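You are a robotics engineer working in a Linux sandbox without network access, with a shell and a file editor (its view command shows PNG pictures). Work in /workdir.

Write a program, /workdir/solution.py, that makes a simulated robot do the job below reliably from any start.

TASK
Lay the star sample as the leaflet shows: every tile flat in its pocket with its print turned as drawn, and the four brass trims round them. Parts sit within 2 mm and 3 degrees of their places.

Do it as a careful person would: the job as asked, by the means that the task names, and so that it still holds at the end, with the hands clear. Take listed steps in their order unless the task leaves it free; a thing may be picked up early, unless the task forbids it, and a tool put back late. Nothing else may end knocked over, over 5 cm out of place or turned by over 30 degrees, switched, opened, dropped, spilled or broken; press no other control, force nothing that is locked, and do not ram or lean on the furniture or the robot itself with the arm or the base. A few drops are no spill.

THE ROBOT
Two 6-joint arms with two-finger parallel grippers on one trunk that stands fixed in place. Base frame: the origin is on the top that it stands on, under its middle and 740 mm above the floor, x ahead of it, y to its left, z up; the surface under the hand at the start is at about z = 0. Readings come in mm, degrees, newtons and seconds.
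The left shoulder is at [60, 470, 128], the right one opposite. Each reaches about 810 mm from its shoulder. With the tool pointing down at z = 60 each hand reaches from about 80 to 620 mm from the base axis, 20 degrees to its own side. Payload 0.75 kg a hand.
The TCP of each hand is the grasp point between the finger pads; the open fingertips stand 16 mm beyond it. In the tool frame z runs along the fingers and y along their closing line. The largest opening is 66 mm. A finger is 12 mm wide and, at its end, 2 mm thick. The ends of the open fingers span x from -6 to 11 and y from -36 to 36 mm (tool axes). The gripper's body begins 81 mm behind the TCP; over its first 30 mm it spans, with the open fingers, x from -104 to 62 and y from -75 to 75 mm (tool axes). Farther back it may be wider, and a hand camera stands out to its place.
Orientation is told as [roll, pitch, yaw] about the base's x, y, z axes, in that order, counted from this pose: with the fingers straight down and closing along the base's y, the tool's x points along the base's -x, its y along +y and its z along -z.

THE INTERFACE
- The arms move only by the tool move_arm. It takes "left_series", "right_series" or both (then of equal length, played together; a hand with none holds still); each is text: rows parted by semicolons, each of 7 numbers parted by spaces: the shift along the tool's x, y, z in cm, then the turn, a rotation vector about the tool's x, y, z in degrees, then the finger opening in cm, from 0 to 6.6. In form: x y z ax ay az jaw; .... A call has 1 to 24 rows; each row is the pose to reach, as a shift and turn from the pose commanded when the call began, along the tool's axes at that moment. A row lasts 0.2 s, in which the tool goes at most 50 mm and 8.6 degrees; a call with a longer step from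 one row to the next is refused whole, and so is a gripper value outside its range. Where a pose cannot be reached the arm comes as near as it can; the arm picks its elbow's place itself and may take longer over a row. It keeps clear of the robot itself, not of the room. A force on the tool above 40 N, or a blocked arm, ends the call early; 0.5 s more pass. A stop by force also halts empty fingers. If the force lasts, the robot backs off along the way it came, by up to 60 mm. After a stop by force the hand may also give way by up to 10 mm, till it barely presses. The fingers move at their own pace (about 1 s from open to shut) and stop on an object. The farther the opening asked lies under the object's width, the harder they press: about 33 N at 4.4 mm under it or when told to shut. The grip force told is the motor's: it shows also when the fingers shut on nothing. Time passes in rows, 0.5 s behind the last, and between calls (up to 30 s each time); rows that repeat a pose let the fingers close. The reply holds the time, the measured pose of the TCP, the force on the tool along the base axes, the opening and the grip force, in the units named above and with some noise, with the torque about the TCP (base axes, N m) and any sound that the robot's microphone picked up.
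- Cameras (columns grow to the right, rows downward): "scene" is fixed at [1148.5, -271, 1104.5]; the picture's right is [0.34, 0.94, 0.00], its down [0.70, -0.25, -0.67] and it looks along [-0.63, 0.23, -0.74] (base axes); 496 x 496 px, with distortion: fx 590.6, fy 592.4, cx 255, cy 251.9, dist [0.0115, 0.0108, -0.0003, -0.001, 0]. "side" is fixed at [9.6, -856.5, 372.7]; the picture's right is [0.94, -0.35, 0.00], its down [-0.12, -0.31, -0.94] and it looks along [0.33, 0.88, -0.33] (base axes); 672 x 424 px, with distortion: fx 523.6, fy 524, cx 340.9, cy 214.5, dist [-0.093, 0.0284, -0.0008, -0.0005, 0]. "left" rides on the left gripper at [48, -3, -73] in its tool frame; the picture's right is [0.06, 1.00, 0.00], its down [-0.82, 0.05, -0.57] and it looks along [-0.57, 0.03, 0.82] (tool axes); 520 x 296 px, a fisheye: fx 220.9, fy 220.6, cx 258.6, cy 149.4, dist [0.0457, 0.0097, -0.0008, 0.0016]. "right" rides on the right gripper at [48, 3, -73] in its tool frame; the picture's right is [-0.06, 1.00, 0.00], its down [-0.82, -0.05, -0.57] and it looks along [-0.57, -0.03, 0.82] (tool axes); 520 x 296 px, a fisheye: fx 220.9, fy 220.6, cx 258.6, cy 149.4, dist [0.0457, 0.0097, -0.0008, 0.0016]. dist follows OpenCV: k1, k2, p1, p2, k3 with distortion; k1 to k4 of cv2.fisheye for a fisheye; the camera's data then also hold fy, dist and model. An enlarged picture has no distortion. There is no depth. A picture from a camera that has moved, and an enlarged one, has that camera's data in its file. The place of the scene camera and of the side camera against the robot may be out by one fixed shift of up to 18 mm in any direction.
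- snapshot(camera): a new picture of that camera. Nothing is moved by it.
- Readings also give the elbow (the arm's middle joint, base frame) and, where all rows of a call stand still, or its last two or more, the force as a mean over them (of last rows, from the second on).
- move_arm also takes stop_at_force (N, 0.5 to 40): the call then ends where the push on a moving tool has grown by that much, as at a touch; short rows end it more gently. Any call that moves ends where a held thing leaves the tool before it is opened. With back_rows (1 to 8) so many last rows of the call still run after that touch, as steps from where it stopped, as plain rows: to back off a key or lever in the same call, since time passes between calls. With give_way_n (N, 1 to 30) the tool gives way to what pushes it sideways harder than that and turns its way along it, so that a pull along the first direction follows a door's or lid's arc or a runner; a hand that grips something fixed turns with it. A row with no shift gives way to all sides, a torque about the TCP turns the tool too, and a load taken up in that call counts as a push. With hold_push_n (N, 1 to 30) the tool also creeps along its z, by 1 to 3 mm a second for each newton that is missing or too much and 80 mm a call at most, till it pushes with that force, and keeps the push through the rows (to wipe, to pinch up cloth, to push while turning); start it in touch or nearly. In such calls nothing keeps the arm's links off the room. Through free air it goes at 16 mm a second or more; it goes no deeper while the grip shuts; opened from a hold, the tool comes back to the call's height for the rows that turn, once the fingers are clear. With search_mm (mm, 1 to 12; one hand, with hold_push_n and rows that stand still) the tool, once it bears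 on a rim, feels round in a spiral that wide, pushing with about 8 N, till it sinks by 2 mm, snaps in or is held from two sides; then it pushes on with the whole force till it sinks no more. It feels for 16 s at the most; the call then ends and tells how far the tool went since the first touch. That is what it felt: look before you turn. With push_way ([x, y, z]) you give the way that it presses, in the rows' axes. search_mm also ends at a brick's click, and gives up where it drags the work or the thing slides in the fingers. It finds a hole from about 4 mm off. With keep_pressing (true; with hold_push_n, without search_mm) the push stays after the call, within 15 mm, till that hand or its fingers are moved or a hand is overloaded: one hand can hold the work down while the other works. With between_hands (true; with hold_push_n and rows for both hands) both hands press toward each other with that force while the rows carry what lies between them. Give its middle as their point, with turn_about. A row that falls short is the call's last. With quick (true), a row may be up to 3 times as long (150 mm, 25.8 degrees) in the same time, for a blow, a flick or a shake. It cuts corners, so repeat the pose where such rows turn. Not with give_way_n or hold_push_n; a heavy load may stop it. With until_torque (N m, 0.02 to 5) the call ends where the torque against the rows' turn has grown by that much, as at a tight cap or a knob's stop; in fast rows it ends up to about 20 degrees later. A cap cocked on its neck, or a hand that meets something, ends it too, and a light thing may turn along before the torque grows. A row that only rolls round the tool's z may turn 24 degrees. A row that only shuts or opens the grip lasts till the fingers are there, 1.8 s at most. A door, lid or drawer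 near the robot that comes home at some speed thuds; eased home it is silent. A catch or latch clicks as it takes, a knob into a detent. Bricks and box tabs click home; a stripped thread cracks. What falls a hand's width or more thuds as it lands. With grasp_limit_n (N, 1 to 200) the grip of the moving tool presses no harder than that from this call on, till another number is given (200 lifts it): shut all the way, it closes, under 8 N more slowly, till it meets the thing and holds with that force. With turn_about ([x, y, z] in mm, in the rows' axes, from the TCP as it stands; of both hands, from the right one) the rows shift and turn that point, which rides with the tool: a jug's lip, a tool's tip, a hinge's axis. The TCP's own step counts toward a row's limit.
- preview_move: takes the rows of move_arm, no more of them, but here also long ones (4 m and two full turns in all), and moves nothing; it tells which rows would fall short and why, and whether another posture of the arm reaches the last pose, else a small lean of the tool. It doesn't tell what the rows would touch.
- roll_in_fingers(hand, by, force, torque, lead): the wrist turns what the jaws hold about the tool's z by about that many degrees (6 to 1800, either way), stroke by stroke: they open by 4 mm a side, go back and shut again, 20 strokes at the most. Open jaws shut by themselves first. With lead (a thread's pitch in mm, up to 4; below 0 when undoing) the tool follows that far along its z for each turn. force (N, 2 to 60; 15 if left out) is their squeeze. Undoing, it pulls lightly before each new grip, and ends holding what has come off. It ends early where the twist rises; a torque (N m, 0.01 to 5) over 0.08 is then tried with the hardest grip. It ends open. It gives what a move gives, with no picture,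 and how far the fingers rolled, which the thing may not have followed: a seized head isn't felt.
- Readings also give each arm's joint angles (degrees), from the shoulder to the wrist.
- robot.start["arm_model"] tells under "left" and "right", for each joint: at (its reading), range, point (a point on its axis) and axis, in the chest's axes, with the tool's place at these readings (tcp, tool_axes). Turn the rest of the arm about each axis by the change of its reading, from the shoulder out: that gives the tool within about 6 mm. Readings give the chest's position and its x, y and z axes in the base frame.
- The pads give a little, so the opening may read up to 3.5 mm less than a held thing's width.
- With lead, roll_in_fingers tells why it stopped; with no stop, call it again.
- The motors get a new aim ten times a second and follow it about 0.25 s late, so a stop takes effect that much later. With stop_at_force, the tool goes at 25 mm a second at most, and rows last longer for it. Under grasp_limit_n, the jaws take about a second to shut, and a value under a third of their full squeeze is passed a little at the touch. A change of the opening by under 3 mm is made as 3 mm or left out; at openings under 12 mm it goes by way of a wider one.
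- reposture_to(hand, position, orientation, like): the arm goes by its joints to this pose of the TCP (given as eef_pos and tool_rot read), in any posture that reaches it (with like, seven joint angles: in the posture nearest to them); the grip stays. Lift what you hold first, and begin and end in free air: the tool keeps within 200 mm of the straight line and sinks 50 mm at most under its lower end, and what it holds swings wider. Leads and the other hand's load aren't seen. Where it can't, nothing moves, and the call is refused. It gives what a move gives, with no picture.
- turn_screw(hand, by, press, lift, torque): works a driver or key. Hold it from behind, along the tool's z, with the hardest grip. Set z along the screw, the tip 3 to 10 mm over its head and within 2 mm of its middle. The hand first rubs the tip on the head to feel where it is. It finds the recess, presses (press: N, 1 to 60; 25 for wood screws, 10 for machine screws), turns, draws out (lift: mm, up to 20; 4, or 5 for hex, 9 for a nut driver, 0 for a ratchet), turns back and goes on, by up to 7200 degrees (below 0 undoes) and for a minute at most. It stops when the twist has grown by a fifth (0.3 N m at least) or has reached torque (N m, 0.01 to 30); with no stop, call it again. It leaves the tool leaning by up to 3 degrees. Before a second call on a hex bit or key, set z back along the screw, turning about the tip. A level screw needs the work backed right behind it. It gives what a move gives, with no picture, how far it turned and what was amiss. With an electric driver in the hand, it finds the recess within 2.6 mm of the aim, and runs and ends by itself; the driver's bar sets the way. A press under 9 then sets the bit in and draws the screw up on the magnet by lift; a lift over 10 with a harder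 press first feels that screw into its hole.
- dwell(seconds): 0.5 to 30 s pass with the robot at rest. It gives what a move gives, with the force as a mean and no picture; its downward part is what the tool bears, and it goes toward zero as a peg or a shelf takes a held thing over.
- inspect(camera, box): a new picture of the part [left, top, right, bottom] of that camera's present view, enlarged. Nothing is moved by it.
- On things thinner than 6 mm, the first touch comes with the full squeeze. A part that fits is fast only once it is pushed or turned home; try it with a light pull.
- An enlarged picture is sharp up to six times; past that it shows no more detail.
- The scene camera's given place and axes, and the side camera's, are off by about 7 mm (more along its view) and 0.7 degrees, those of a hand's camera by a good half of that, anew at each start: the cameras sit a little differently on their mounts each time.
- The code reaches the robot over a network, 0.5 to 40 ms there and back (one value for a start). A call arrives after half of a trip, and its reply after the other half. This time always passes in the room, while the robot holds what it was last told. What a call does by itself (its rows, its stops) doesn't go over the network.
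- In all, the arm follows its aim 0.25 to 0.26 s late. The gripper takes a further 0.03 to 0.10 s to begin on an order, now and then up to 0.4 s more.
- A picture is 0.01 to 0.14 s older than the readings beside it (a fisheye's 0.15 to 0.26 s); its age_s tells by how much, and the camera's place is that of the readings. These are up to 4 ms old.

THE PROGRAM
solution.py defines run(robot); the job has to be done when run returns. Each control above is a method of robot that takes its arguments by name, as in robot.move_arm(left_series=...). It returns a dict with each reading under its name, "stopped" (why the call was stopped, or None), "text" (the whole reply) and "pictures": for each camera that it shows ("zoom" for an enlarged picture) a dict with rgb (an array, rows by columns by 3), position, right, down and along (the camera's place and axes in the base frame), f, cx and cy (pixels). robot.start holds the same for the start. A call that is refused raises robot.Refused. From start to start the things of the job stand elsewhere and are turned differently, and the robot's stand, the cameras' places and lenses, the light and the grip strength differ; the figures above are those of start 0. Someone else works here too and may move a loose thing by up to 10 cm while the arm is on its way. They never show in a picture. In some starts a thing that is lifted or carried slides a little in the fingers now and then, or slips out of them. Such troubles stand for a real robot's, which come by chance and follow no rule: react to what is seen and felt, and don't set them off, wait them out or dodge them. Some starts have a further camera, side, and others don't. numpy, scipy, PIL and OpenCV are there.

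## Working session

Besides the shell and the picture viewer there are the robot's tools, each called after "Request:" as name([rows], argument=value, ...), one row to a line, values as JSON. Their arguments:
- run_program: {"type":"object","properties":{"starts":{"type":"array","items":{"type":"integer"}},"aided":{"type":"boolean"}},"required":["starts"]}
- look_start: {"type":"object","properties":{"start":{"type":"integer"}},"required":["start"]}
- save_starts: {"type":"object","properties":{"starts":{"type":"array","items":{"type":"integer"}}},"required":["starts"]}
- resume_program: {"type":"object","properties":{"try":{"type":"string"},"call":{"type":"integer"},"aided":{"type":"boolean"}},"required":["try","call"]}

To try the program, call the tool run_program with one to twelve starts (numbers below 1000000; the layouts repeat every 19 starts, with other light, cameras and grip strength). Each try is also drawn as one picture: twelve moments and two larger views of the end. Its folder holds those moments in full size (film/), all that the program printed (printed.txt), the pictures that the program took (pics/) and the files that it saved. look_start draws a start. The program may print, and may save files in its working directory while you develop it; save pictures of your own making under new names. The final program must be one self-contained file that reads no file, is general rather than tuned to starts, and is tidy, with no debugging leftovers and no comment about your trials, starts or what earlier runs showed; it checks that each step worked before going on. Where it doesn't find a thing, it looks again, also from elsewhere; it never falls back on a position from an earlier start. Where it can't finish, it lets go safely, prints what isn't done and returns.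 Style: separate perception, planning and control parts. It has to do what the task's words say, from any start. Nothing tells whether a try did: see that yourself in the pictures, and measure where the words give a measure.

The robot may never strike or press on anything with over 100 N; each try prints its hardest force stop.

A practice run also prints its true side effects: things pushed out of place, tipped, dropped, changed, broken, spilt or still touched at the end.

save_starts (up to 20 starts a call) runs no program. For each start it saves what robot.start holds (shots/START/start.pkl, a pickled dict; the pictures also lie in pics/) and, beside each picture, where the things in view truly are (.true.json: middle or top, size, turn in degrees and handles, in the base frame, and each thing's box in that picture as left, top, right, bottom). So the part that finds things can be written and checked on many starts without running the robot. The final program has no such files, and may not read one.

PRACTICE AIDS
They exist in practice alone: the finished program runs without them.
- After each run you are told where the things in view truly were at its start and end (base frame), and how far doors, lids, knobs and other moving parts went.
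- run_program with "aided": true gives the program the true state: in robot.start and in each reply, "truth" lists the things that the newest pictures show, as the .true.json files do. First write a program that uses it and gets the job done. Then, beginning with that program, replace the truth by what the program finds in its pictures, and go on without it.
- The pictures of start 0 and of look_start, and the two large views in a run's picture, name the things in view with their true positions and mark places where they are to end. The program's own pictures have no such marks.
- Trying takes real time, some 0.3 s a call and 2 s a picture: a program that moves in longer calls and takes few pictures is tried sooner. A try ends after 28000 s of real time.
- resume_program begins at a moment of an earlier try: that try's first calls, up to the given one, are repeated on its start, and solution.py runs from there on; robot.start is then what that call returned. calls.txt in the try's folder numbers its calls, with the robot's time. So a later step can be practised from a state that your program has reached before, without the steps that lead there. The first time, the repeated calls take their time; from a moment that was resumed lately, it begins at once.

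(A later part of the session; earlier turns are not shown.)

```bash
cd /workdir; cat dev/wrap.py; cat dev/multi.py; cat dev/show.py
```

```text
# ---------------- development wrapper ----------------
import pickle, time, traceback
np.set_printoptions(precision=2, suppress=True, linewidth=200)
class Rec:
    def __init__(s, robot):
        s.robot = robot; s.log = [('start', {}, s.strip(robot.start), None)]; s.start = robot.start; s.Refused = robot.Refused; s.tag = None; s.npic = 0; s.fits = []; s.t = 0
    def strip(s, r):
        d = dict(r); d['pictures'] = {c: {k: v for k, v in p.items() if k != 'rgb'} for c, p in r.get('pictures', {}).items()}
        d.pop('text', None)
        return d
    def __getattr__(s, name):
        def f(**kw):
            r = getattr(s.robot, name)(**kw)
            if name == 'inspect': s.npic += 1
            s.t = r.get('t', s.t)
            s.log.append((name, kw, s.strip(r), s.tag)); return r
        return f
    def save(s): pickle.dump(s.log, open('log.pkl', 'wb')); pickle.dump(s.fits, open('fits.pkl', 'wb'))
REC = None
def dbg(*a):
    with open('dbg.txt', 'a') as f: print('[%d p%d t%.0f]' % (len(REC.log) - 1, REC.npic - 1, REC.t), *a, file=f)
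    if str(a[0])[:3].isupper(): print('[%d]' % (len(REC.log) - 1), *[str(x)[:90] for x in a])
STATES = {}
def checkpoint(bench):
    robots = [a.robot for a in bench.arms]
    def plain(x):
        if isinstance(x, Thing): return (x.kind, x.pose, x.spread, x.rough)
    STATES[len(REC.log) - 1] = pickle.dumps(dict(arms=[{k: v for k, v in vars(a).items() if k in ('offsets', 'drift', 'sag', 'slack', 'mounts', 'mount_error', 'white', 'opening', 'command')} for a in bench.arms],
        grid=bench.grid.pose, loose=[plain(p) for p in bench.loose], laid=[plain(s.part) for s in bench.slots], busy=bench.arms.index(bench.busy) if bench.busy else None, start={k: REC.start[k] for k in ('arm_model', 'chest position')}, boards=bench.boards))
    pickle.dump(STATES, open('states.pkl', 'wb'))
def restore(robot, text):
    import base64
    d = pickle.loads(base64.b64decode(text)); robot.start = {**d['start'], **robot.start}; robot.log[0][2].update(d['start']); job = Job(robot); bench = job.bench
    def thing(x):
        if x: t = Thing(x[0], x[1]); t.spread = x[2]; t.rough = len(x) > 3 and x[3]; return t
    for a, v in zip(bench.arms, d['arms']): vars(a).update(v)
    bench.grid.pose, bench.loose, bench.busy = d['grid'], [thing(x) for x in d['loose']], None if d['busy'] is None else bench.arms[d['busy']]
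    bench.boards = d['boards']
    for s, x in zip(bench.slots, d['laid']): s.part = thing(x)
    return job
_look = Arm.look
def look(self, *a, **k):
    v = _look(self, *a, **k); v.number = REC.npic - 1; v.side = self.side; v.white = self.white; return v
Arm.look = look
_fit = fit
def fit(view, things, *a, **k):
    before = view.tool.copy(); f = _fit(view, things, *a, **k)
    REC.fits.append(dict(n=getattr(view, 'number', -1), side=getattr(view, 'side', None), white=getattr(view, 'white', None), before=before, tool=view.tool.copy(), mount=view.mount, opening=view.opening, things=[(t.kind, t.pose.copy(), f[t].count(), f[t].expected) for t in things]))
    return f
_run = globals().get('experiment') or run
def run(robot):
    global REC
    REC = Rec(robot); t0 = time.process_time()
    try: _run(REC)
    except Exception: print(traceback.format_exc())
    finally: print('cpu %.0f s, sim %.0f s, calls %d, pictures %d' % (time.process_time() - t0, REC.t, len(REC.log), REC.npic)); REC.save()
_look2 = Arm.look
def look2(self, *a, **k):
    v = _look2(self, *a, **k); REC.fits.append(dict(n=v.number, side=v.side, white=v.white, before=v.tool, tool=v.tool, mount=v.mount, opening=v.opening, things=[], hold=self.load.pose if self.load else None)); return v
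Arm.look = look2
STUDIES = []
def record_study(bench, view, slanted, place, known, seen):
    dbg('   study', place[:2, 3], ' '.join('%.0f/%.2f/%.2f/%.0f/%.0f' % (s / 8, e[0].share(), e[1].share(), np.degrees(np.arctan2(e[0].thing.pose[2, 1], e[0].thing.pose[2, 2])), e[0].thing.middle[2]) for s, e in sorted(identify_trim.fits, key=lambda x: -x[0])[:6]), seen and (seen.middle, round(yaw_of(seen.pose), 1), seen.pose[2, :3]))
    vs = [view, slanted]
    if globals().get('CHAOS') and any(np.linalg.norm(place[:2, 3] - p) < 150 for p in DROPS[-1:]):
        try: vs.append(bench.view_down(place, aside=-SLANT_ASIDE * np.sign(view.tool[:3, 0] @ place[:3, 1])))
        except Mishap: pass
    STUDIES.append(dict(views=[(v.number, v.tool) for v in vs], place=place, grid=bench.grid.pose, known=[(t.kind, t.pose) for t in known if t.kind != 'grid'], seen=seen and seen.pose))
    pickle.dump(STUDIES, open('studies.pkl', 'wb'))
from show import *
ims=[]
for a in sys.argv[1:]:
    run,ns=a.split(':'); get,N=views(run)
    ims+=[picture(get,int(n.strip('r')),raw='r' in n) for n in ns.split(',')]
mont(ims,min(len(ims),3 if len(ims)!=4 else 2),'a')
from lib import *
def views(run):
    run=run if os.path.isdir(run) else glob.glob('/workdir/runs/'+run)[0]
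    log=pickle.load(open(run+'/log.pkl','rb')); fs=sorted(glob.glob(run+'/pics/*_zoom.png'),key=lambda f:int(os.path.basename(f).split('_')[0])); F=pickle.load(open(run+'/fits.pkl','rb'))
    ps=[r['pictures']['zoom'] for n,k,r,t in log if n=='inspect']
    def get(n,which=-1,before=False):
        p=dict(ps[n]); p['rgb']=cv2.imread(fs[n])[:,:,::-1]; f=[x for x in F if x['n']==n and not(x['things'] and x['things'][0][0]=='fingers')]
        if not f: return View(p,np.eye(4),np.eye(4),66),[]
        return View(p,f[which]['mount'],f[which]['before' if before else 'tool'],f[which]['opening'],f[which]['white']),[x for x in f if x['things']]
    return get,len(ps)
def picture(get,n,s=1.0,raw=False):
    v,f=get(n); im=draw(v,{},s)
    for x in ([] if raw else f[-2:] if len(f)<6 else f):
        v.tool=x['tool']
        for kind,P,c,e in x['things']:
            t=Thing(kind,P); sh=t.shape; Q=carry(P,sh.point); sight=unit(v.camera[:3,3]-Q)@P[:3,:3]; use=((sh.first*sight).sum(1)>sh.grazing)!=((sh.second*sight).sum(1)>sh.grazing); use&=v.in_camera(Q)[:,2]>10
            col=dict(centre=(0,0,255),point=(0,255,0),corner=(255,0,255),trim=(255,255,0),grid=(0,255,255)).get(kind)
            for a in v.project(Q[use]):
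                if np.abs(a).max()<2000: cv2.circle(im,tuple((((a+.5)*s-.5)*16).astype(int)),10,col,-1,cv2.LINE_AA,4)
    cv2.putText(im,str(n),(5,20),0,0.7,(0,0,255),2); return im
if __name__=='__main__':
    get,N=views(sys.argv[1]); ns=sys.argv[2:]
    mont([picture(get,int(n.strip('r')),raw='r' in n) for n in ns],min(len(ns),3 if len(ns)!=4 else 2),'a')
```

```bash
cd /workdir; cat src/f_plan.py; sed -n 240,262p runs/030_start61/dbg.txt | cut -c1-220
```

```text
# ======================================================================================================
# Planning: what goes where, with which hand and which grasp
# ======================================================================================================

TILE_TOP = FLOOR + TILE_HEIGHT
TRAVEL_HEIGHT, MEETING_HEIGHT, GRASP_DEPTH, SLANT_ASIDE = 60.0, 72.0, 5.2, 105.0
LEANS, SLANTS = (0, 10, -10, 18, -18, 26, -26, 33, -33), (0, 15, -15, 28, -28)
HAND_BODY = np.array(list(itertools.product((-104, 62), (-75, 75), (-81, -111))), float)
CAMERA_PLACE, WRIST = np.array([48.0, 0.0, -73.0]), np.array([0.0, 0.0, -160.0])


class Slot:
    """The place of one part in the grid's axes, the leaflet's step that fills it, and what lies there."""

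    def __init__(self, step, kind, place):
        self.step, self.kind, self.pose, self.part = step, kind, place, None

    def __str__(self):
        return f"the {self.kind} {'' if self.kind == 'trim' else 'tile '}of step {self.step} at " \
               f"({self.pose[0, 3]:.0f}, {self.pose[1, 3]:.0f}) mm from the grid's middle"

    def places(self):
        """The poses in which a part is right here: a corner tile's star looks the same four ways round."""
        return [self.pose @ pose(turn=(0, 0, yaw)) for yaw in ((0, 90, 180, 270) if self.kind == "corner" else (0,))]


def leaflet():
    """The leaflet's steps 2 to 6; the star is one quarter, repeated four times round the middle."""
    near, far = PITCH / 2, 3 * PITCH / 2
    quarter = [("centre", near, near, 180), ("point", far, near, -90), ("point", near, far, 90),
               ("corner", far, far, 0), ("trim", 0, TRIM_RADIUS, 0)]
    slots = []
    for turn, (kind, x, y, yaw) in itertools.product((0, 90, 180, 270), quarter):
        place = pose(turn=(0, 0, turn)) @ pose((x, y, FLOOR), (0, 0, yaw))
        point_step = 3 if abs(place[0, 3]) > abs(place[1, 3]) else 4
        slots.append(Slot({"centre": 2, "point": point_step, "corner": 5, "trim": 6}[kind], kind, place))
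    return sorted(slots, key=lambda slot: slot.step)


def fingertip_height(tool, opening=0.0):
    """The height of the lowest corner of the fingers' ends."""
    return carry(tool, [FINGERTIP + (x, y * opening / 2, 0) for x in (-5, 5) for y in (-1, 1)])[:, 2].min()


def at_height(tool, height):
    return raised(tool, height - fingertip_height(tool))


def at_least(tool, height):
    return at_height(tool, max(height, fingertip_height(tool)))


def face_towards(part, direction=UP):
    """The middle of the face round a part's x axis that looks most that way, in the part's axes; z points out."""
    corners = part.shape.corners
    turn = max((pose(turn=(roll, 0, 0)) for roll in (0, 90, 180, 270)), key=lambda a: direction @ (part.pose @ a)[:3, 2])
    return pose((corners.min(0) + corners.max(0) + turn[:3, 2] * np.ptp(corners, axis=0)) / 2) @ turn


def is_near(a, b):
    """Whether a part at one pose is nearly in the other."""
    return (np.abs(twist_between(a, b)) < (8, 8, 12, 20, 20, 14)).all()


def hand_of(arm):
    """An arm's fingers as a thing that hides what is behind it."""
    return Thing("hand", arm.tool, Shape(np.vstack(finger_corners(arm.width))))


def on_its_side(part):
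    return abs(part.pose[2, 1]) > abs(part.pose[2, 2])


class Grasp:
    """A way to take a part from one face.

    yaw and lean turn the hand against that face and shift moves it along; the fingertips reach depth below
    the face and stand off by gap while open.
    """

    def __init__(self, part, yaw, lean, shift=0.0, direction=UP):
        self.part, self.yaw, self.lean, self.shift, self.face = part, yaw, lean, shift, face_towards(part, direction)
        self.breadth, self.thickness = (np.ptp(part.shape.corners, axis=0) @ np.abs(self.face[:3, :3]))[1:]
        self.depth, self.gap = GRASP_DEPTH, 7.0

    @property
    def opening(self):
        return self.breadth + 2 * self.gap

    def tool_at(self, place):
        """The tool's pose when the part has this pose."""
        spot = (0, self.shift, 0) if self.yaw % 180 else (self.shift, 0, 0)
        tool = tool_pose(spot, self.yaw, self.lean) @ pose(-FINGERTIP)
        return place @ self.face @ at_height(tool, -self.depth)

    def tool_over(self, spot):
        """The tool's pose when the part rests on a level spot with the gripped face up."""
        return self.tool_at(raised(spot, self.thickness) @ inverse(self.face))

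    @property
    def tool(self):
        return self.tool_at(self.part.pose)

    @property
    def end_view(self):
        """The pose, turned as for the grasp, that has that end of a trim close before the camera which is on its side."""
        face, tool = self.part.pose @ self.face, self.tool
        end = carry(face, (np.sign(face[:3, 0] @ tool[:3, 0]) * (TRIM_LENGTH - TRIM_WIDTH) / 2, 0, 0))
        return pose(end - carry(tool, (20, 0, 50))) @ tool

    def room(self, obstacles):
        """The least distance from the obstacles at which the fingers come down and close."""
        spots = [(x * (5 + 0.3 * up), y * (2 + 0.45 * up), -up) for x in (-1, 0, 1) for y in (0, 1) for up in (0, 7, 16)]
        openings = (self.opening, self.breadth + 1)
        points = carry(self.tool, np.vstack([finger_points(o, sign, spots) for o in openings for sign in (1, -1)]))
        return min([thing.distance(points) for thing in obstacles if thing is not self.part], default=np.inf)

    def make_room(self, obstacles):
        """Open the fingers less, or grip less deep, where neighbours are close; returns what that costs."""
        near = [thing for thing in obstacles if thing.distance([self.tool[:3, 3]]) < 60]
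        choices = []
        for self.depth, self.gap in itertools.product((GRASP_DEPTH, 4.0), (7.0, 5.0, 3.5, 2.5)):
            room = min(self.room(near), self.gap / 2)
            cost = 20 / room ** 2 + 2 * (GRASP_DEPTH - self.depth) if room > 0.5 else np.inf
            choices.append((cost, self.depth, self.gap))
        cost, self.depth, self.gap = min(choices)
        return cost


def strain(arm, tool):
    """What it costs to work at a pose: a joint near its end, a flat view, the leaflet or the robot's trunk near.

    A pose at which something has gone wrong before costs more, so that the next try is made another way.
    """
    joints = arm.chain.reach(at_least(tool, TRAVEL_HEIGHT + 5), arm.offsets)
    if joints is None or joints[2] < 30 or not 22 < joints[4] < 121 or abs(joints[5]) > 167:
        return np.inf
    sight, body = unit(tool[:3, :3] @ (FINGERTIP - CAMERA_PLACE)), carry(tool, HAND_BODY)
    excess = [(abs(joints[2] - 100) - 35) / 8, (42 - joints[4]) / 5, (abs(joints[5]) - 120) / 40,
              (np.degrees(np.arccos(-sight[2])) - 28) / 8, ((body[:, 0] - body[:, 2] / 2).max() - 470) / 15,
              (120 - np.linalg.norm(carry(tool, WRIST)[:2])) / 10]
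    failed = sum((np.abs(twist_between(tool, each)) < (20, 20, 60, 8, 8, 25)).all() for each in arm.troubles)
    return (np.maximum(excess, 0) ** 2).sum() + 3 * failed


def stretch(arm, *places):
    """A quick measure of how hard it is for an arm to reach these places."""
    return sum((np.linalg.norm(place[:2, 3] - arm.chain.points[0, :2]) / 560) ** 12 for place in places)


def cheapest(choices):
    """The rest of the choice that begins with the least cost, or None if none can be done."""
    cost, *choice = min(choices, key=lambda choice: choice[0], default=[np.inf])
    return choice if cost < np.inf else None


def overhead(arms, place, height=240.0, yaws=(90, -90), side=0, aside=0.0):
    """The easiest (arm, pose), the first arm for choice, to look down on a place; or None.

    With the usual yaws the place's x runs across the picture. If it can, the view opens toward this side of the
    place's y, and the camera stands aside mm along that axis.
    """
    choices = []
    for (order, arm), yaw, lean, slant in itertools.product(enumerate(arms), yaws, (10, 18, 2, -8), SLANTS):
        camera = tool_pose(place[:3, 3], yaw_of(place) + yaw, slant) @ pose((0, 0, place[2, 3] - height), (0, lean, 0))
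        tool, offset = camera @ pose(-CAMERA_PLACE), carry(inverse(place), camera[:3, 3])[:2] - (0, aside)
        cost = strain(arm, tool) + stretch(arm, place) + abs(lean - 10) / 6 + np.linalg.norm(offset) / 8 + order
        choices.append((cost + 4 * (side * tool[:3, 0] @ place[:3, 1] > 0), arm, tool))
    return cheapest(choices)


def best_press(arms, place):
    """The easiest (arm, pose) to set the fingertips on a place, or None."""
    tools = [(lean, tool_pose(place[:3, 3], yaw_of(place) + yaw, lean) @ pose(-FINGERTIP))
             for yaw in (0, 90, 180, 270) for lean in LEANS]
    return cheapest((strain(arm, tool) + (lean / 12) ** 2, arm, tool) for arm in arms for lean, tool in tools)


def pairings(arms, parts, slots, grid, first=None):
    """The parts and slots of one kind as (part, slot) for the next step, matched so that all stay within easy reach.

    The part first, if there is one, gets a slot of that step and heads the list.
    """
    costs = np.array([[min(stretch(arm, part.pose, grid @ slot.pose) for arm in arms) for slot in slots]
                      for part in parts]).reshape(len(parts), len(slots))
    due, urgent = np.array([slot.step == slots[0].step for slot in slots]), np.array([part is first for part in parts])
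    pairs = [(parts[i], slots[j]) for i, j in zip(*linear_sum_assignment(costs - 1e4 * np.outer(1 + urgent, due)))
             if due[j]]
    return sorted(pairs, key=lambda pair: (pair[0] is not first, stretch(arms[0], pair[0].pose)))


def best_grasp(arms, part, places, obstacles):
    """The easiest (arm, grasp, index of a place) to bring a part to one of these poses, or None."""
    choices, is_trim = [], part.kind == "trim"
    shifts = (0, 25, -25, 45, -45) if is_trim else (0, 10, -10) if tilt_of(part.pose) > 10 else (0,)
    for yaw, shift, lean in itertools.product(range(0, 360, 180 if is_trim else 90), shifts, LEANS):
        grasp = Grasp(part, yaw, lean, shift)
        cost = grasp.make_room(obstacles) + (lean / 12) ** 2 + (shift / 15) ** 2 + (grasp.tool[2, 1] / 0.2) ** 2
        for arm in arms:
            if stretch(arm, part.pose) < 25 and cost < min([choice[0] for choice in choices], default=np.inf):
                taking = cost + strain(arm, grasp.tool) + (strain(arm, grasp.end_view) / 2 if is_trim else 0)
                choices += [(taking + strain(arm, grasp.tool_at(place)), arm, grasp, k)
                            for k, place in enumerate(places) if taking < np.inf]
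    return cheapest(choices)


def leads_on(arms, kind, spot, places):
    """Whether a part that is put down at a spot can be brought from there to one of these poses."""
    return best_grasp(arms, Thing(kind, spot), places, []) is not None


def best_handover(arms, trim, middle, spots, obstacles):
    """The easiest way to stand a lying trim up: (giver, its grasp, the trim's meeting pose, taker, its grasp, spot).

    The hands meet near middle, each tilted halfway to its own side, and hold the trim side by side. A trim that
    has toppled off its board has its top turned away from the middle, so that face is the one to come up.
    """
    givings, top = [], (0, np.sign(trim.position[1] - middle[1]), 0) @ trim.pose[:3, :3]
    for (giver, taker), yaw, lean, shift in itertools.product((arms, arms[::-1]), (0, 180), LEANS[:5], (18, -18)):
        first, direction = Grasp(trim, yaw, lean, shift), unit(UP + (0, taker.outward, 0))
        taking = first.make_room(obstacles) + strain(giver, first.tool) + strain(giver, first.end_view) / 2
        for turn, ahead in itertools.product((0, 180), (0, 40)) if taking < np.inf else ():
            face = pose((middle[0] + ahead, middle[1], MEETING_HEIGHT), (45 * taker.outward, 0, 0))
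            meeting = face @ pose(turn=turn * UP) @ inverse(first.face)
            cost = taking + (lean / 10) ** 2 + strain(giver, first.tool_at(meeting))
            givings.append((cost + 15 * (direction @ meeting[:3, :3] @ top < 0), giver, first, meeting, taker, direction))
    choices = []
    for giving, giver, first, meeting, taker, direction in sorted(givings, key=lambda each: each[0])[:6]:
        for yaw, lean in itertools.product((0, 180), LEANS[:5]):
            second = Grasp(Thing("trim", meeting), yaw, lean, -first.shift, direction)
            cost = giving + (lean / 10) ** 2 + strain(taker, second.tool)
            choices += [(cost + strain(taker, second.tool_over(spot)), giver, first, meeting, taker, second, spot)
                        for spot in spots if cost < np.inf]
    return cheapest(choices)


[524 p209 t812]    above part 1.00 seen [-0.   -0.81  0.02 -0.   -0.16 -0.15] -> [ 0.05 -0.64  0.08] z 9.5 tilt 0.6
[526 p210 t814]       miss [  0.82  -0.41 -12.    -0.1   -0.25  -0.06] part 1.00 seen [ 0.    0.23  0.03 -0.    0.01  0.01] -> [ 0.    0.18 -0.02] z 9.4 tilt 0.6
[528 p211 t816]       miss [ 0.98  0.67  0.15  0.2  -0.06 -0.08] part 1.00 seen [-0.   -0.23  0.13 -0.   -0.08 -0.02] -> [-0.   -0.17  0.04] z 9.5 tilt 0.6
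[529 p211 t817]    gripped 11.3 [ 2.25  0.   28.72] [0.79 0.5  1.03 0.4  0.58 0.6 ] [ 1.1 -0.1 -0.3]
[531 p212 t820]    lifted held 1.00 seen [ 0.01 -0.13  0.22 -0.01 -0.05  0.14] -> [-0.   -0.09  0.02 -0.01]
[533 p213 t823]    over held 0.99 seen [-0.36  0.01 -0.46 -0.01 -0.38  0.01] -> [-0.21  0.02 -0.48 -0.32] grid 0.86 [-0.26 -0.75 -0.   -0.24]
[535 p214 t825]       miss [  0.88   0.93 -13.84   0.31  -0.16  -0.21] held 0.99 seen [-0.16  0.   -0.46 -0.   -0.46  0.02] -> [-0.21  0.01 -0.49 -0.34] grid 0.85 [-0.43  0.36  0.02 -0.03]
[537 p215 t827]       miss [ 0.73  0.84 -0.14  0.34 -0.1  -0.18] held 0.99 seen [-0.17  0.11 -0.53  0.01 -0.39 -0.04] -> [-0.21  0.1  -0.48 -0.32] grid 0.76 [-0.01 -0.1   0.2   0.  ]
[538 p216 t827]       miss [ 0.46  4.32 -2.6   0.38 -0.12 -0.24] held 0.99 seen [-0.24  0.13 -0.53  0.02 -0.38 -0.06] -> [-0.21  0.12 -0.48 -0.33] grid 0.79 [ 0.26 -0.2  -0.05  0.04]
[540 p217 t829]       miss [-0.67 -0.16  0.58 -0.57 -0.03  0.16] held 0.99 seen [-0.17  0.08 -0.54  0.02 -0.4  -0.01] -> [-0.21  0.08 -0.49 -0.33] grid 0.78 [ 0.28  0.11 -0.05 -0.08]
[542 p218 t830]       pushed [ 0.28  0.02 -1.55 -0.54 -0.53 -0.04] held 0.99 seen [ 0.02  0.15 -0.57  0.02 -0.26  0.03] -> [-0.16  0.12 -0.38 -0.25] grid 0.78 [ 0.04 -0.12 -0.    0.03] bottom 17.4 [-0.4 -0.7 -1. ]
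[544 p219 t832]       pushed [ 0.48  0.13 -1.2   0.1  -0.13  0.3 ] held 0.99 seen [ 0.06  0.13 -0.33  0.02 -0.13  0.14] -> [-0.08  0.11 -0.18 -0.13] grid 0.78 [-0.06 -0.01 -0.17 -0.04] bottom 16.9 [ 1.3  0.9 -0.9]
[546 p220 t833]       pushed [ 0.55  0.16 -1.27  0.31  0.03  0.23] held 0.99 seen [ 0.04  0.15 -0.27  0.02 -0.08  0.38] -> [-0.06  0.12 -0.1  -0.09] grid 0.77 [ 0.07  0.04  0.07 -0.03] bottom 16.9 [-0.5  1.6 -1.6]
[550 p221 t840]    misfit [inf inf] [-0.24  0.19  0.19 -0.    0.46 -0.6 ] grid 0.96 [-0.04  0.01 -0.02  0.  ]
[550 p221 t840] NOT SEATED
[557 p224 t855]    study [ 335.5 -153.2] 3218/0.86/0.77/-0/23 2476/0.09/0.70/-60/27 1932/0.84/1.00/0/21 1916/0.86/1.00/0/23 1675/0.36/0.39/-29/32 1654/0.68/0.83/30/24 None
[563 p226 t875]    study [ 332.5 -153.2] 3201/0.71/0.78/0/21 2534/0.01/0.81/-59/26 1939/0.82/1.00/-0/21 1754/0.82/0.99/0/25 1656/0.93/0.78/-0/23 1613/0.54/0.83/29/24 None
[569 p228 t896]    study [ 332.5 -153.2] 2647/0.01/0.94/-60/25 1952/0.82/1.00/-0/21 1756/0.83/0.97/0/25 1663/0.93/0.80/-0/23 1628/0.72/0.81/0/21 1482/0.57/0.59/29/25 None
[573 p230 t906]    study [ 335.5 -153.2] 2643/0.67/0.73/0/24 1775/0.42/0.68/30/28 1591/0.38/0.45/60/31 1584/0.89/0.94/-0/24 1568/0.81/0.94/-0/24 1235/1.00/0.00/90/14 None
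[579 p232 t926]    study [ 335.5 -153.2] 3196/0.78/0.76/-0/22 3194/0.75/0.75/-0/23 2463/0.06/0.72/-60/27 1919/0.86/0.99/0/21 1916/0.86/0.99/0/23 1676/0.73/0.85/30/24 None
[585 p234 t946]    study [ 332.5 -153.2] 2076/0.01/0.81/-60/27 1917/0.85/1.00/-0/22 1765/0.86/0.97/0/25 1705/0.05/0.52/30/27 1633/0.93/0.80/-0/23 1619/0.79/0.81/0/22 None
[591 p236 t967]    study [ 335.5 -153.2] 3247/0.85/0.75/-0/24 2496/0.11/0.69/-59/27 1938/0.84/1.00/0/22 1931/0.86/1.00/0/23 1543/0.42/0.81/30/25 1432/0.95/0.57/0/14 None
[595 p238 t977]    study [ 335.5 -153.2] 1795/0.42/0.71/30/28 1605/0.90/0.94/-0/24 1572/0.76/0.94/-0/24 1336/0.11/0.76/-30/34 1326/0.63/0.76/0/24 1208/0.66/0.92/-29/27 None
```

```bash
cd /workdir; cat src/g_arm.py src/e_kin.py
```

```text
# ======================================================================================================
# Control: one soft arm and its camera
# ======================================================================================================

WIDE, CLOSE = (112, 0, 408, 296), (150, 0, 370, 220)


class Mishap(Exception):
    """A step did not go as planned: the hand met something, lost its load, or a thing was not where expected."""


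class GridLost(Mishap):
    """The grid does not show where it was."""


class Load:
    """A part in the fingers, in the tool's axes: what was known as it was gripped, and how it sits now.

    Its refuge is a pose of the tool at which it can be let go, over a surface at the height floor.
    """

    def __init__(self, grasp, tool):
        self.part, self.breadth, self.opening = grasp.part, grasp.breadth, grasp.opening
        self.refuge, self.floor = tool, grasp.part.bottom
        self.known = grasp.part.carried(inverse(tool))
        face = aligned(self.known.pose @ grasp.face, np.array([0.0, 1.0, 0.0]))
        face[1, 3] = 0
        self.known.pose = self.pose = face @ inverse(grasp.face)
        free = np.diag([1, 0, 1, 0, 1, 0])
        self.known.spread = free @ self.known.spread @ free + spread_of((0.2, 0.5, 0.2), (0.4, 0.3, 0.6))


class Arm:
    """Brings the fingers to poses in the room, allowing for the joints' offsets, sag and friction.

    A joint only follows once its command is some way ahead, so the commands lead the joints by the middle
    (sag) and the half width (slack) of that dead band. Both are learned further from every small step.
    """

    SCATTER = np.array([0.08, 0.14, 0.18, 0.15, 0.2, 0.18])

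    def __init__(self, robot, side):
        self.robot, self.side, self.outward = robot, side, 1 if side == "left" else -1
        self.chain = Chain(robot.start, side)
        self.offsets, self.drift = np.zeros(6), np.zeros(6)
        self.sag, self.slack = np.array([0, -1.1, -0.58, 0, 0, 0]), np.array([0.3, 0.66, 0.43, 0.07, 0.13, 0.18])
        self.mounts, self.mount_error, self.white = {}, np.eye(4), np.ones(3)
        self.opening, self.load, self.troubles = FULL_OPENING, None, []
        self.read(robot.start)
        self.command = self.reading

    def read(self, reply):
        def value(name):
            return np.array(reply[f"{self.side}_{name}"], float)
        axes = Rotation.from_euler("xyz", value("tool_rot"), degrees=True).as_matrix() @ TOOL_DOWN
        self.reading, self.all_joints = frame(value("eef_pos"), axes), value("joint angles")
        joints = self.chain.solve(self.reading, self.all_joints[Chain.JOINTS])
        self.joints = self.all_joints[Chain.JOINTS] if joints is None else joints
        self.width, self.force = float(value("grip_width")), value("contact_force")

    @property
    def tool(self):
        """Where the tool is believed to be in truth."""
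        return twisted(self.chain.place(self.joints + self.offsets), self.drift)

    @property
    def holds(self):
        return self.load is not None and abs(self.width - self.load.breadth + 1) < 2.5

    def locate(self, tool):
        """Take it that the tool is now at this pose."""
        self.drift = twist_between(self.chain.place(self.joints + self.offsets), tool)

    def reaches(self, tool):
        return self.chain.reach(twisted(tool, -self.drift), self.offsets) is not None

    def joints_for(self, tool):
        if not self.reaches(tool):
            raise Mishap("a pose is out of reach")
        return self.chain.reach(twisted(tool, -self.drift), self.offsets)

    def look(self, box=WIDE):
        picture = self.robot.inspect(camera=self.side, box=list(box))["pictures"]["zoom"]
        if box not in self.mounts:
            axes = np.transpose([picture["right"], picture["down"], picture["along"]])
            self.mounts[box] = inverse(self.reading) @ frame(picture["position"], axes)
            self.mounts[box][:3, 3] = next(iter(self.mounts.values()))[:3, 3]
        return View(picture, self.mount_error @ self.mounts[box], self.tool, self.width, self.white)

    def lead(self, joints, way=0.0):
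        """The pose to command for these angles when the joints move this way; the shoulder lags more far out."""
        far = np.eye(6)[1] * (self.chain.span(joints) - 450) / 100
        return self.chain.place(joints + self.sag - 0.28 * far + way * (self.slack + 0.1 * far))

    def call(self, control, **arguments):
        try:
            reply = control(**arguments)
        except self.robot.Refused as refusal:
            raise Mishap(str(refusal)) from refusal
        self.read(reply)
        if reply["stopped"] or "out of reach" in reply["text"]:
            self.command = self.lead(self.joints)
            raise Mishap(reply["stopped"] or "the arm fell short of its way")

    def send(self, poses):
        """Command these poses, one row each or as many as the step to it needs."""
        steps = []
        for before, after in zip([self.command, *poses], poses):
            step = twist_between(before, after)
            count = int(max(np.linalg.norm(step[:3]) / 49, np.linalg.norm(step[3:]) / 8.4)) + 1
            steps += [twisted(before, step * (k + 1) / count) for k in range(count)]
        for first in range(0, len(steps), 24):
            part, back = steps[first:first + 24], inverse(self.command)
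            twists = [twist_between(np.eye(4), back @ each) for each in part]
            rows = [" ".join(f"{v:.4f}" for v in (*t[:3] / 10, *t[3:], self.opening / 10)) for t in twists]
            self.call(self.robot.move_arm, **{f"{self.side}_series": "; ".join(rows)})
            self.command = part[-1]

    def move(self, *tools, pace=30.0):
        """Move the tool through these poses on straight lines."""
        path, way, rows = [self.joints], np.zeros(6), []
        for tool in tools:
            path += self.chain.line(path[-1], self.joints_for(tool), pace)
        if any(joints is None for joints in path):
            raise Mishap("the way is out of reach")
        for before, after in zip(path, path[1:]):
            way = np.where(np.abs(after - before) > 0.01, np.sign(after - before), way)
            rows += [self.lead(joints, way) for joints in ([after] if rows else [before, after])]
        self.send([*rows, rows[-1], self.lead(path[-1])])

    def miss(self, tool):
        """The twist that the fingertips still have to make, in the level axes of that pose."""
        twist = twist_between(self.tool @ pose(FINGERTIP), tool @ pose(FINGERTIP))
        return (twist.reshape(2, 3) @ heading(tool)).ravel()

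    def nudge(self, tool, tolerance, clearance=0.0):
        """One small step toward a pose, or to clearance mm above it.

        Every joint that moves ends a little off, so of the three big ones only those move that have to.
        """
        now, slope = self.chain.forward(self.joints + self.offsets)
        slope[:3] += np.radians(np.cross(slope[3:].T, now[:3, :3] @ FINGERTIP)).T
        slope = np.kron(np.eye(2), heading(tool).T) @ slope / tolerance[:, None]
        miss, choices = self.miss(tool) / tolerance, []
        for big in itertools.product((0, 1), repeat=3):
            moved = np.r_[big, 1, 1, 1]
            solver = np.linalg.pinv(slope * moved)
            spread = np.linalg.norm(slope * moved * self.SCATTER, axis=1)
            if (np.abs(miss - slope @ solver @ miss) < 0.7).all():
                choices.append((spread @ spread, spread[2], moved, solver))
        _, spread, moved, solver = min(choices, key=lambda choice: choice[0])
        step = solver @ miss
        lift = max(clearance / tolerance[2], 1.2 * spread - 0.7, 0.0)
        if clearance:
            step += lift * np.linalg.pinv((slope * moved)[[0, 1, 2, 5]])[:, 2]
            way = np.sign(step)
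        else:
            way, step = np.sign(step), step + lift * solver[:, 2]
        way *= moved * np.clip(np.abs(step) / 0.1 + (np.arange(6) < 3), 0, 1)
        start, shares = self.joints, [0.3, 0.6, 0.8, 0.95, 1, 1] if np.abs(step).max() > 1 else [1, 1]
        self.send([*(self.lead(start + share * step, way) for share in shares), self.lead(start + step)])
        short = 0.12 * np.clip(start + step - self.joints, -0.6, 0.6) * (step * way > 0.2)
        self.sag, self.slack = self.sag + short, np.clip(self.slack + short * way, 0.03, 1.2)

    def grip(self, opening):
        self.opening = opening
        self.send([self.command])

    def reseat(self, tool):
        """Go to a pose in free air by the joints, which also tells again exactly what is commanded."""
        like = self.all_joints.copy()
        like[Chain.JOINTS] = self.joints_for(tool)
        command = self.lead(like[Chain.JOINTS])
        angles = Rotation.from_matrix(command[:3, :3] @ TOOL_DOWN).as_euler("xyz", degrees=True)
        self.call(self.robot.reposture_to, hand=self.side, position=command[:3, 3].tolist(),
                  orientation=angles.tolist(), like=like.tolist())
        self.command = command


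# ======================================================================================================
# Planning: the arms' kinematics
# ======================================================================================================

class Chain:
    """Where an arm's six joints put its tool, and back."""

    JOINTS = [0, 1, 3, 4, 5, 6]

    def __init__(self, start, side):
        model, chest = start["arm_model"][side], np.array(start["chest position"], float)
        self.rest, self.range, axes, points = (np.array(model[key], float)[self.JOINTS]
                                               for key in ("at", "range", "axis", "point"))
        self.axes, self.points = unit(axes), points + chest
        self.tool = frame(model["tcp"] + chest, np.array(model["tool_axes"]).T)

    def forward(self, joints):
        """The tool's pose, and its twist for a degree of each joint."""
        link, axes, points = np.eye(4), [], []
        for axis, point, angle in zip(self.axes, self.points, joints - self.rest):
            axes.append(link[:3, :3] @ axis)
            points.append(carry(link, point))
            turn = pose(turn=axis * angle)
            turn[:3, 3] = point - turn[:3, :3] @ point
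            link = link @ turn
        tool = link @ self.tool
        return tool, np.vstack([np.radians(np.cross(axes, tool[:3, 3] - np.array(points))).T, np.transpose(axes)])

    def place(self, joints):
        return self.forward(joints)[0]

    def solve(self, target, joints):
        """The joint angles near these that reach target, or None."""
        joints = np.array(joints, float)
        for _ in range(40):
            tool, slope = self.forward(joints)
            miss = twist_between(tool, target)
            if np.abs(miss).max() < 1e-3:
                return joints
            step = np.linalg.solve(slope.T @ slope + 1e-4 * np.eye(6), slope.T @ miss)
            joints += step * min(1.0, 20 / np.abs(step).max())
        return None

    def reach(self, target, offsets):
        """The joint readings, with the elbow up and within their ranges, that reach target, or None."""
        joints = np.array([0.0, 20.0, 80.0, 0.0, 80.0, 0.0])
        now, aim = self.place(joints)[:2, 3] - self.points[0, :2], target[:2, 3] - self.points[0, :2]
        joints[0] = wrapped(np.degrees(np.arctan2(*aim[::-1]) - np.arctan2(*now[::-1]))) * np.sign(self.axes[0, 2])
        tool, slope = self.forward(joints)
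        joints[5] = wrapped(yaw_of(target) - yaw_of(tool)) * np.sign(slope[5, 5])
        joints = self.solve(target, joints)
        if joints is None:
            return None
        joints = wrapped(joints - offsets)
        return joints if self.allows(joints) else None

    def allows(self, joints, margin=1.0):
        return ((joints > self.range[:, 0] + margin) & (joints < self.range[:, 1] - margin)).all()

    def span(self, joints):
        """How far out from the shoulder the tool is."""
        return np.linalg.norm(self.place(joints)[:2, 3] - self.points[0, :2])

    def drawn_in(self, target, joints):
        """The joint angles near these that reach target, drawn toward the shoulder as far as need be; or None."""
        inward = np.r_[unit(self.points[0, :2] - target[:2, 3]), 0]
        for distance in np.arange(0.0, 120.0, 4.0):
            found = self.solve(pose(distance * inward) @ target, joints)
            if found is not None and found[2] > 20 and self.allows(found, 3.0) and np.abs(found - joints).max() < 90:
                return found
        return None

    def line(self, start, end, pace):
        """The joint angles, at most pace mm apart, along a straight way that begins and ends gently.

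        The tool turns about the vertical and changes its lean evenly, so what it holds level stays level.
        """
        a, b = self.place(start), self.place(end)
        spin = self.forward((start + end) / 2)[1][5] @ (end - start)
        spin += wrapped(bearing(b) - bearing(a) - spin)
        shift, tip = b[:3, 3] - a[:3, 3], twist_between(a, pose(turn=-spin * UP) @ b)[3:]
        turn = max(abs(spin) + np.linalg.norm(tip), np.abs(end - start)[[0, 5]].sum())
        count = int(max(np.linalg.norm(shift) / pace, turn / 7.0)) + 1
        speeds = np.r_[0.5, np.ones(count - 1), 0.4, 0.1] if count > 1 else np.ones(1)
        path = []
        for share in np.cumsum(speeds[:-1]) / speeds.sum():
            tool = twisted(twisted(a, share * np.r_[shift, tip]), np.r_[0, 0, 0, share * spin * UP])
            path.append(self.drawn_in(tool, start + share * (end - start)))
        return [*path, end]


def joint_offsets(sightings, grid):
    """The grid's pose and each arm's joint offsets that best explain the sightings.

    A sighting is an arm, its joint readings and its tool's pose against the grid as its camera saw it.
    """
    arms = list(dict.fromkeys(arm for arm, _, _ in sightings))

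    def unpack(values):
        return pose((*values[:2], 0), (0, 0, values[2])), dict(zip(arms, values[3:].reshape(-1, 6)))

    def errors(values):
        place, offsets = unpack(values)
        misses = [twist_between(arm.chain.place(joints + offsets[arm]), place @ tool) / (1, 1, 1, 0.25, 0.25, 0.25)
                  for arm, joints, tool in sightings]
        return np.concatenate([*misses, values[3:] / 2.0])

    start = np.r_[grid[:2, 3], yaw_of(grid), np.zeros(6 * len(arms))]
    return unpack(least_squares(errors, start, loss="soft_l1", f_scale=2.0).x)
```

```bash
cd /workdir/dev; cat lib.py; cat ../src/a_common.py; sed -n 1,110p ../src/c_fit.py
```

```text
import glob,pickle,sys,os,time
def dbg(*a): print(*a)
for _f in sorted(glob.glob('/workdir/src/[a-z]_*.py')): exec(compile(open(_f).read(),_f,'exec'))
from mont import mont
from scipy.optimize import least_squares
np.set_printoptions(precision=2,suppress=True,linewidth=200)
def load(run):
    run=run if os.path.isdir(run) else glob.glob('/workdir/runs/'+run)[0]
    log=pickle.load(open(run+'/log.pkl','rb')); fs=sorted(glob.glob(run+'/pics/*_zoom.png')); out=[];last=log[0][2];k=0
    for name,kw,r,tag in log:
        if 't' in r: last=r
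        if name=='inspect':
            p=dict(r['pictures']['zoom']); p['rgb']=cv2.imread(fs[k])[:,:,::-1]; p['tag']=tag; p['read']=last; p['cam']=kw['camera']; p['file']=fs[k]; p['start']=log[0][2]; k+=1; out.append(p)
    return out
def read_pose(r,side): return frame(r[side+'_eef_pos'],Rotation.from_euler('xyz',r[side+'_tool_rot'],degrees=True).as_matrix()@TOOL_DOWN)
def mkview(p,fix=np.eye(4),white=(1,1,1)):
    T=read_pose(p['read'],p['cam']); C=frame(p['position'],np.array([p['right'],p['down'],p['along']]).T)
    return View(p,fix@inverse(T)@C,T,p['read'][p['cam']+'_grip_width'],white)
def draw(view,found,s=1.5,gamma=0.7):
    im=cv2.resize((255*np.clip(view.rgb[:,:,::-1]/255,0,1)**gamma).astype(np.uint8),None,fx=s,fy=s,interpolation=cv2.INTER_CUBIC)
    for e in found.values():
        err,_,pts=e.errors(); u=view.project(pts)
        for a,b,r in zip(u,e.pixels,err):
            c=(0,255,0) if abs(r)<0.6 else (0,255,255) if abs(r)<1.2 else (0,0,255)
            cv2.circle(im,tuple((((a+.5)*s-.5)*16).astype(int)),16,c,-1,cv2.LINE_AA,4)
    return im
RUNS=sorted(glob.glob('/workdir/runs/009_*'))
import json
def dataset(tags):
    """yields (K, side, tag, view with predicted tool, truth things)"""
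    OUT=pickle.load(open('/workdir/dev/g1.pkl','rb'))
    for run in RUNS:
        K=run.split('start')[1]; tr=json.load(open(f'/workdir/shots/{K}/pics/000_scene.true.json'))['things']; ps=load(run)
        G=pose((*tr[0]['centre'][:2],0),(0,0,wrapped(tr[0]['yaw'],90)))
        for side in ('left','right'):
            os_=[o for o in OUT if o['K']==K and o['side']==side]; ch=Chain(ps[0]['start'],side); fix=os_[0]['fix']
            A=[];b=[]
            for o in os_:
                T,J=ch.forward(o['q']); d=ch.solve(o['T'],o['q'])-o['q']; W=np.diag([1,1,1,3,3,3.]); A.append(W@J); b.append(W@J@d)
            off=np.linalg.lstsq(np.vstack(A),np.concatenate(b),rcond=None)[0]
            p0=[p for p in ps if p['file']==os_[0]['file']][0]; v=mkview(p0,fix); v.tool=os_[0]['T']
            X=carry(G,[((i-1.5)*53,(j-1.5)*53,14) for i in range(4) for j in range(4)]); X=X[v.shows(X,v.cover([]),30)]
            w=np.median(v.sample(v.project(X)[None])[0],0); lum=w.mean(); w=w/w.mean()
            for p in ps:
                if p['cam']==side and p['tag'] in tags:
                    v=mkview(p,fix,w); q=ch.solve(v.tool,np.array(p['read'][side+'_joint angles'])[Chain.JOINTS]); v.tool=ch.place(q+off); v.white=w; v.lum=lum; v.G=G
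                    yield K,side,p['tag'],v,tr
def overlay(v,things,s=1.0):
    im=draw(v,{},s)
    for t in things:
        sh=t.shape; P=carry(t.pose,sh.point); sight=unit(v.camera[:3,3]-P)@t.pose[:3,:3]; use=((sh.first*sight).sum(1)>sh.grazing)!=((sh.second*sight).sum(1)>sh.grazing); use&=v.in_camera(P)[:,2]>10
        c=dict(centre=(0,0,255),point=(0,255,0),corner=(255,0,255),trim=(255,255,0),grid=(0,255,255)).get(t.kind,(255,255,255))
        for a in v.project(P[use]): cv2.circle(im,tuple((((a+.5)*s-.5)*16).astype(int)),10,c,-1,cv2.LINE_AA,4)
    return im
def joint_log(run,side):
    """per move call: (index, rows of commanded joints, joints before, joints after)"""
    log=pickle.load(open(run+'/log.pkl','rb')); ch=Chain(log[0][2],side); C=read_pose(log[0][2],side); out=[]
    def jq(r): return ch.solve(read_pose(r,side),np.array(r[side+'_joint angles'])[Chain.JOINTS])
    q=jq(log[0][2])
    for i,(name,kw,r,tag) in enumerate(log):
        if name=='reposture_to' and kw['hand']==side: C=frame(kw['position'],Rotation.from_euler('xyz',kw['orientation'],degrees=True).as_matrix()@TOOL_DOWN); q=jq(r)
        if name=='move_arm' and side+'_series' in kw:
            rows=np.array([[float(v) for v in x.split()] for x in kw[side+'_series'].split(';')]); P=[C@pose(x[:3]*10,x[3:6]) for x in rows]; C=P[-1]; q1=jq(r)
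            out.append((i,np.array([ch.solve(p,q1) for p in P[-4:]]),q,q1,r)); q=q1
    return out
"""Lay the star sample: sixteen tiles into the setting grid, then the four brass trims round them.

The arms are soft and their readings are degrees off, so every grasp and every setting-down is steered
by the hand's own camera: edge models of the grid, the parts and the fingers are fitted to each picture.
Lengths are in mm, angles in degrees; a pose is a 4 x 4 matrix, a twist a shift and a rotation vector.
"""
import copy
import itertools

import cv2
import numpy as np
from scipy.optimize import least_squares, linear_sum_assignment
from scipy.spatial.transform import Rotation

# ======================================================================================================
# Geometry
# ======================================================================================================

TOOL_DOWN, UP = np.diag([-1.0, 1.0, -1.0]), np.array([0.0, 0.0, 1.0])


def pose(position=(0, 0, 0), turn=(0, 0, 0)):
    """The pose with this position and this rotation vector."""
    result = np.eye(4)
    result[:3, :3] = cv2.Rodrigues(np.radians(np.asarray(turn, float)))[0]
    result[:3, 3] = position
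    return result


def frame(position, axes):
    """The pose with this position whose axes are the given columns."""
    result = np.eye(4)
    result[:3, :3] = Rotation.from_matrix(axes).as_matrix()
    result[:3, 3] = position
    return result


def tool_pose(position, yaw=0.0, lean=0.0):
    """A tool that points down, turned by yaw and leaning about its closing line."""
    return pose(position, (0, 0, yaw)) @ frame((0, 0, 0), TOOL_DOWN) @ pose(turn=(0, lean, 0))


def inverse(a):
    return np.linalg.inv(a)


def carry(a, points):
    return np.asarray(points, float) @ a[:3, :3].T + a[:3, 3]


def twist_between(a, b):
    """The twist, in the outer axes and about a's origin, that takes a to b."""
    turn = Rotation.from_matrix(b[:3, :3] @ a[:3, :3].T).as_rotvec()
    return np.r_[b[:3, 3] - a[:3, 3], np.degrees(turn)]


def twisted(a, twist):
    result = pose(turn=twist[3:]) @ a
    result[:3, 3] = a[:3, 3] + twist[:3]
    return result


def raised(a, height):
    return pose((0, 0, height)) @ a


def backed(tool, distance):
    """The tool drawn back from what it grips, at right angles to its closing line."""
    return pose(heading(tool)[:, 2] * distance) @ tool


def yaw_of(a):
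    return np.degrees(np.arctan2(a[1, 0], a[0, 0]))


def bearing(a):
    """Which way a's y axis points, seen from above."""
    return np.degrees(np.arctan2(a[1, 1], a[0, 1]))


def heading(a):
    """The axes whose y is a's y and whose z points up as far as it can."""
    x = unit(np.cross(a[:3, 1], UP))
    return np.transpose([x, a[:3, 1], np.cross(x, a[:3, 1])])


def aligned(a, direction):
    """The pose a, turned by the least angle that lays one of its axes along the direction."""
    along = direction @ a[:3, :3]
    axis = a[:3, np.abs(along).argmax()] * np.sign(along[np.abs(along).argmax()])
    turn = np.cross(axis, direction)
    return twisted(a, np.r_[0, 0, 0, unit(turn) * np.degrees(np.arcsin(np.linalg.norm(turn)))])


def spread_of(shift, turn, axes=np.eye(3)):
    """The covariance of a pose with these standard deviations along and about the given axes."""
    both = np.kron(np.eye(2), axes)
    return both @ np.diag(np.r_[np.broadcast_to(shift, 3), np.broadcast_to(turn, 3)] ** 2.0) @ both.T


def tilt_of(a):
    """The angle between the vertical and the nearest of a's axes."""
    return np.degrees(np.arccos(min(np.abs(a[2, :3]).max(), 1)))


def wrapped(angle, period=360.0):
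    return (angle + period / 2) % period - period / 2


def unit(vectors):
    vectors = np.asarray(vectors, float)
    return vectors / (np.linalg.norm(vectors, axis=-1, keepdims=True) + 1e-12)


# ======================================================================================================
# Perception: fitting edge models to a picture
# ======================================================================================================

BURNT_OUT = 640.0


class View:
    """One picture of a hand's camera, with where the tool is believed to have been."""

    def __init__(self, picture, mount, tool, opening, white=(1.0, 1.0, 1.0)):
        self.rgb = cv2.GaussianBlur(picture["rgb"].astype(np.float32), (0, 0), 0.7) / np.float32(white)
        self.focus, self.middle = picture["f"], np.array([picture["cx"], picture["cy"]], float)
        self.size = np.array(self.rgb.shape[1::-1])
        self.mount, self.tool, self.opening = mount, tool, opening
        self.riders, self.landmarks = finger_corners(opening), {}

    @property
    def camera(self):
        return self.tool @ self.mount

    def in_camera(self, points):
        camera = self.camera
        return (points - camera[:3, 3]) @ camera[:3, :3]

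    def project(self, points):
        local = self.in_camera(points)
        return local[..., :2] / np.maximum(local[..., 2:], 1.0) * self.focus + self.middle

    def sample(self, pixels, image=None):
        pixels = pixels.astype(np.float32)
        return cv2.remap(self.rgb if image is None else image, pixels[..., 0], pixels[..., 1], cv2.INTER_LINEAR,
                         borderMode=cv2.BORDER_REPLICATE)

    def cover(self, things, margin=4):
        """Per pixel, the height of the highest thing that shows there; what rides on the tool is above all."""
        cover = np.zeros(self.rgb.shape[:2], np.float32)
        solids = [(corners[:, 2].max(), corners) for corners in (thing.corners for thing in things) if len(corners)]
        solids += [(1e4, carry(self.tool, corners)) for corners in self.riders]
        for height, corners in sorted(solids, key=lambda solid: solid[0]):
            corners = self.before_camera(corners)
            if len(corners) > 2:
                outline = cv2.convexHull(self.project(corners).round().astype(np.int32))
                cv2.fillConvexPoly(cover, outline, float(height))
        return cv2.dilate(cover, np.ones((2 * margin + 1,) * 2, np.uint8))

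    def before_camera(self, corners, nearest=8.0):
        """The corners of that part of a convex solid which lies before the camera."""
        depth = self.in_camera(corners)[:, 2] - nearest
        cuts = [corners[i] + (corners[j] - corners[i]) * depth[i] / (depth[i] - depth[j])
                for i in np.flatnonzero(depth > 0) for j in np.flatnonzero(depth <= 0)]
        return np.vstack([corners[depth > 0], *cuts])

    def shows(self, points, cover, height):
        """Which of the points are in the picture and not behind anything higher than height."""
        pixels = self.project(points)
        inside = (self.in_camera(points)[..., 2] > 15) & ((pixels > 4) & (pixels < self.size - 5)).all(-1)
        column, row = np.moveaxis(np.clip(pixels, 0, self.size - 1).astype(int), -1, 0)
        return inside & (cover[row, column] <= height)

    def colours(self, points, cover, height):
        """The colours of those points that show."""
        points = points[self.shows(points, cover, height)]
        return self.sample(self.project(points)[None])[0] if len(points) else np.zeros((0, 3))


def greenness(colours):
    return colours[..., 1] - colours[..., 0]


def yellowness(colours):
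    return np.log((colours[..., 1] + 6) / (colours[..., 2] + 6))


def without_glare(colours):
    """Very bright colours, less the white that glare has added."""
    return np.maximum(colours - np.maximum(colours[..., 1:2] - 170, 0), 0)


def colour_change(difference):
    """The size of a difference of colours, where a change of brightness alone, as by shading, counts little."""
    return np.linalg.norm(difference - 0.7 * difference.mean(-1, keepdims=True), axis=-1)


def edge_signals(colours, paint, face_colour):
    """Along each search line: a signal that rises into the paint, and how well each spot matches it."""
    level = colours.mean((1, 2))[:, None] + 12
    if paint in ("rib", "rim"):
        signal = 2 * greenness(colours) / level
        return signal, np.clip((2 * colours[..., 1] - 2 * colours[..., ::2].max(2)) / level / 0.2, 0.05, 1)
    if paint == "dark":
        signal = -(colours.mean(2) + 2 * np.ptp(colours, axis=2)) / level
        return signal, np.ones_like(signal)
    if paint == "brass":
        signal = yellowness(without_glare(colours))
        return signal, np.clip((signal - 0.45) / 0.3, 0.05, 1)
    signal = -1.6 * colour_change(np.log((colours + 8) / (face_colour + 8)))
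    return signal, 1 / (1 + (signal / 0.25) ** 2)


class Edges:
    """Where the edges of one thing were found in a picture, searching reach pixels to either side.

    The points of one edge err alike, so together they weigh only as much as two.
    """

    def __init__(self, view, thing, cover, reach, paints=None):
        shape, turn = thing.shape, thing.pose[:3, :3]
        height = thing.top + 2.5 if len(shape.corners) else 1.0
        use = self.to_expect(view, thing, cover, height, reach) & np.isin(shape.paint, paints or shape.paint)
```

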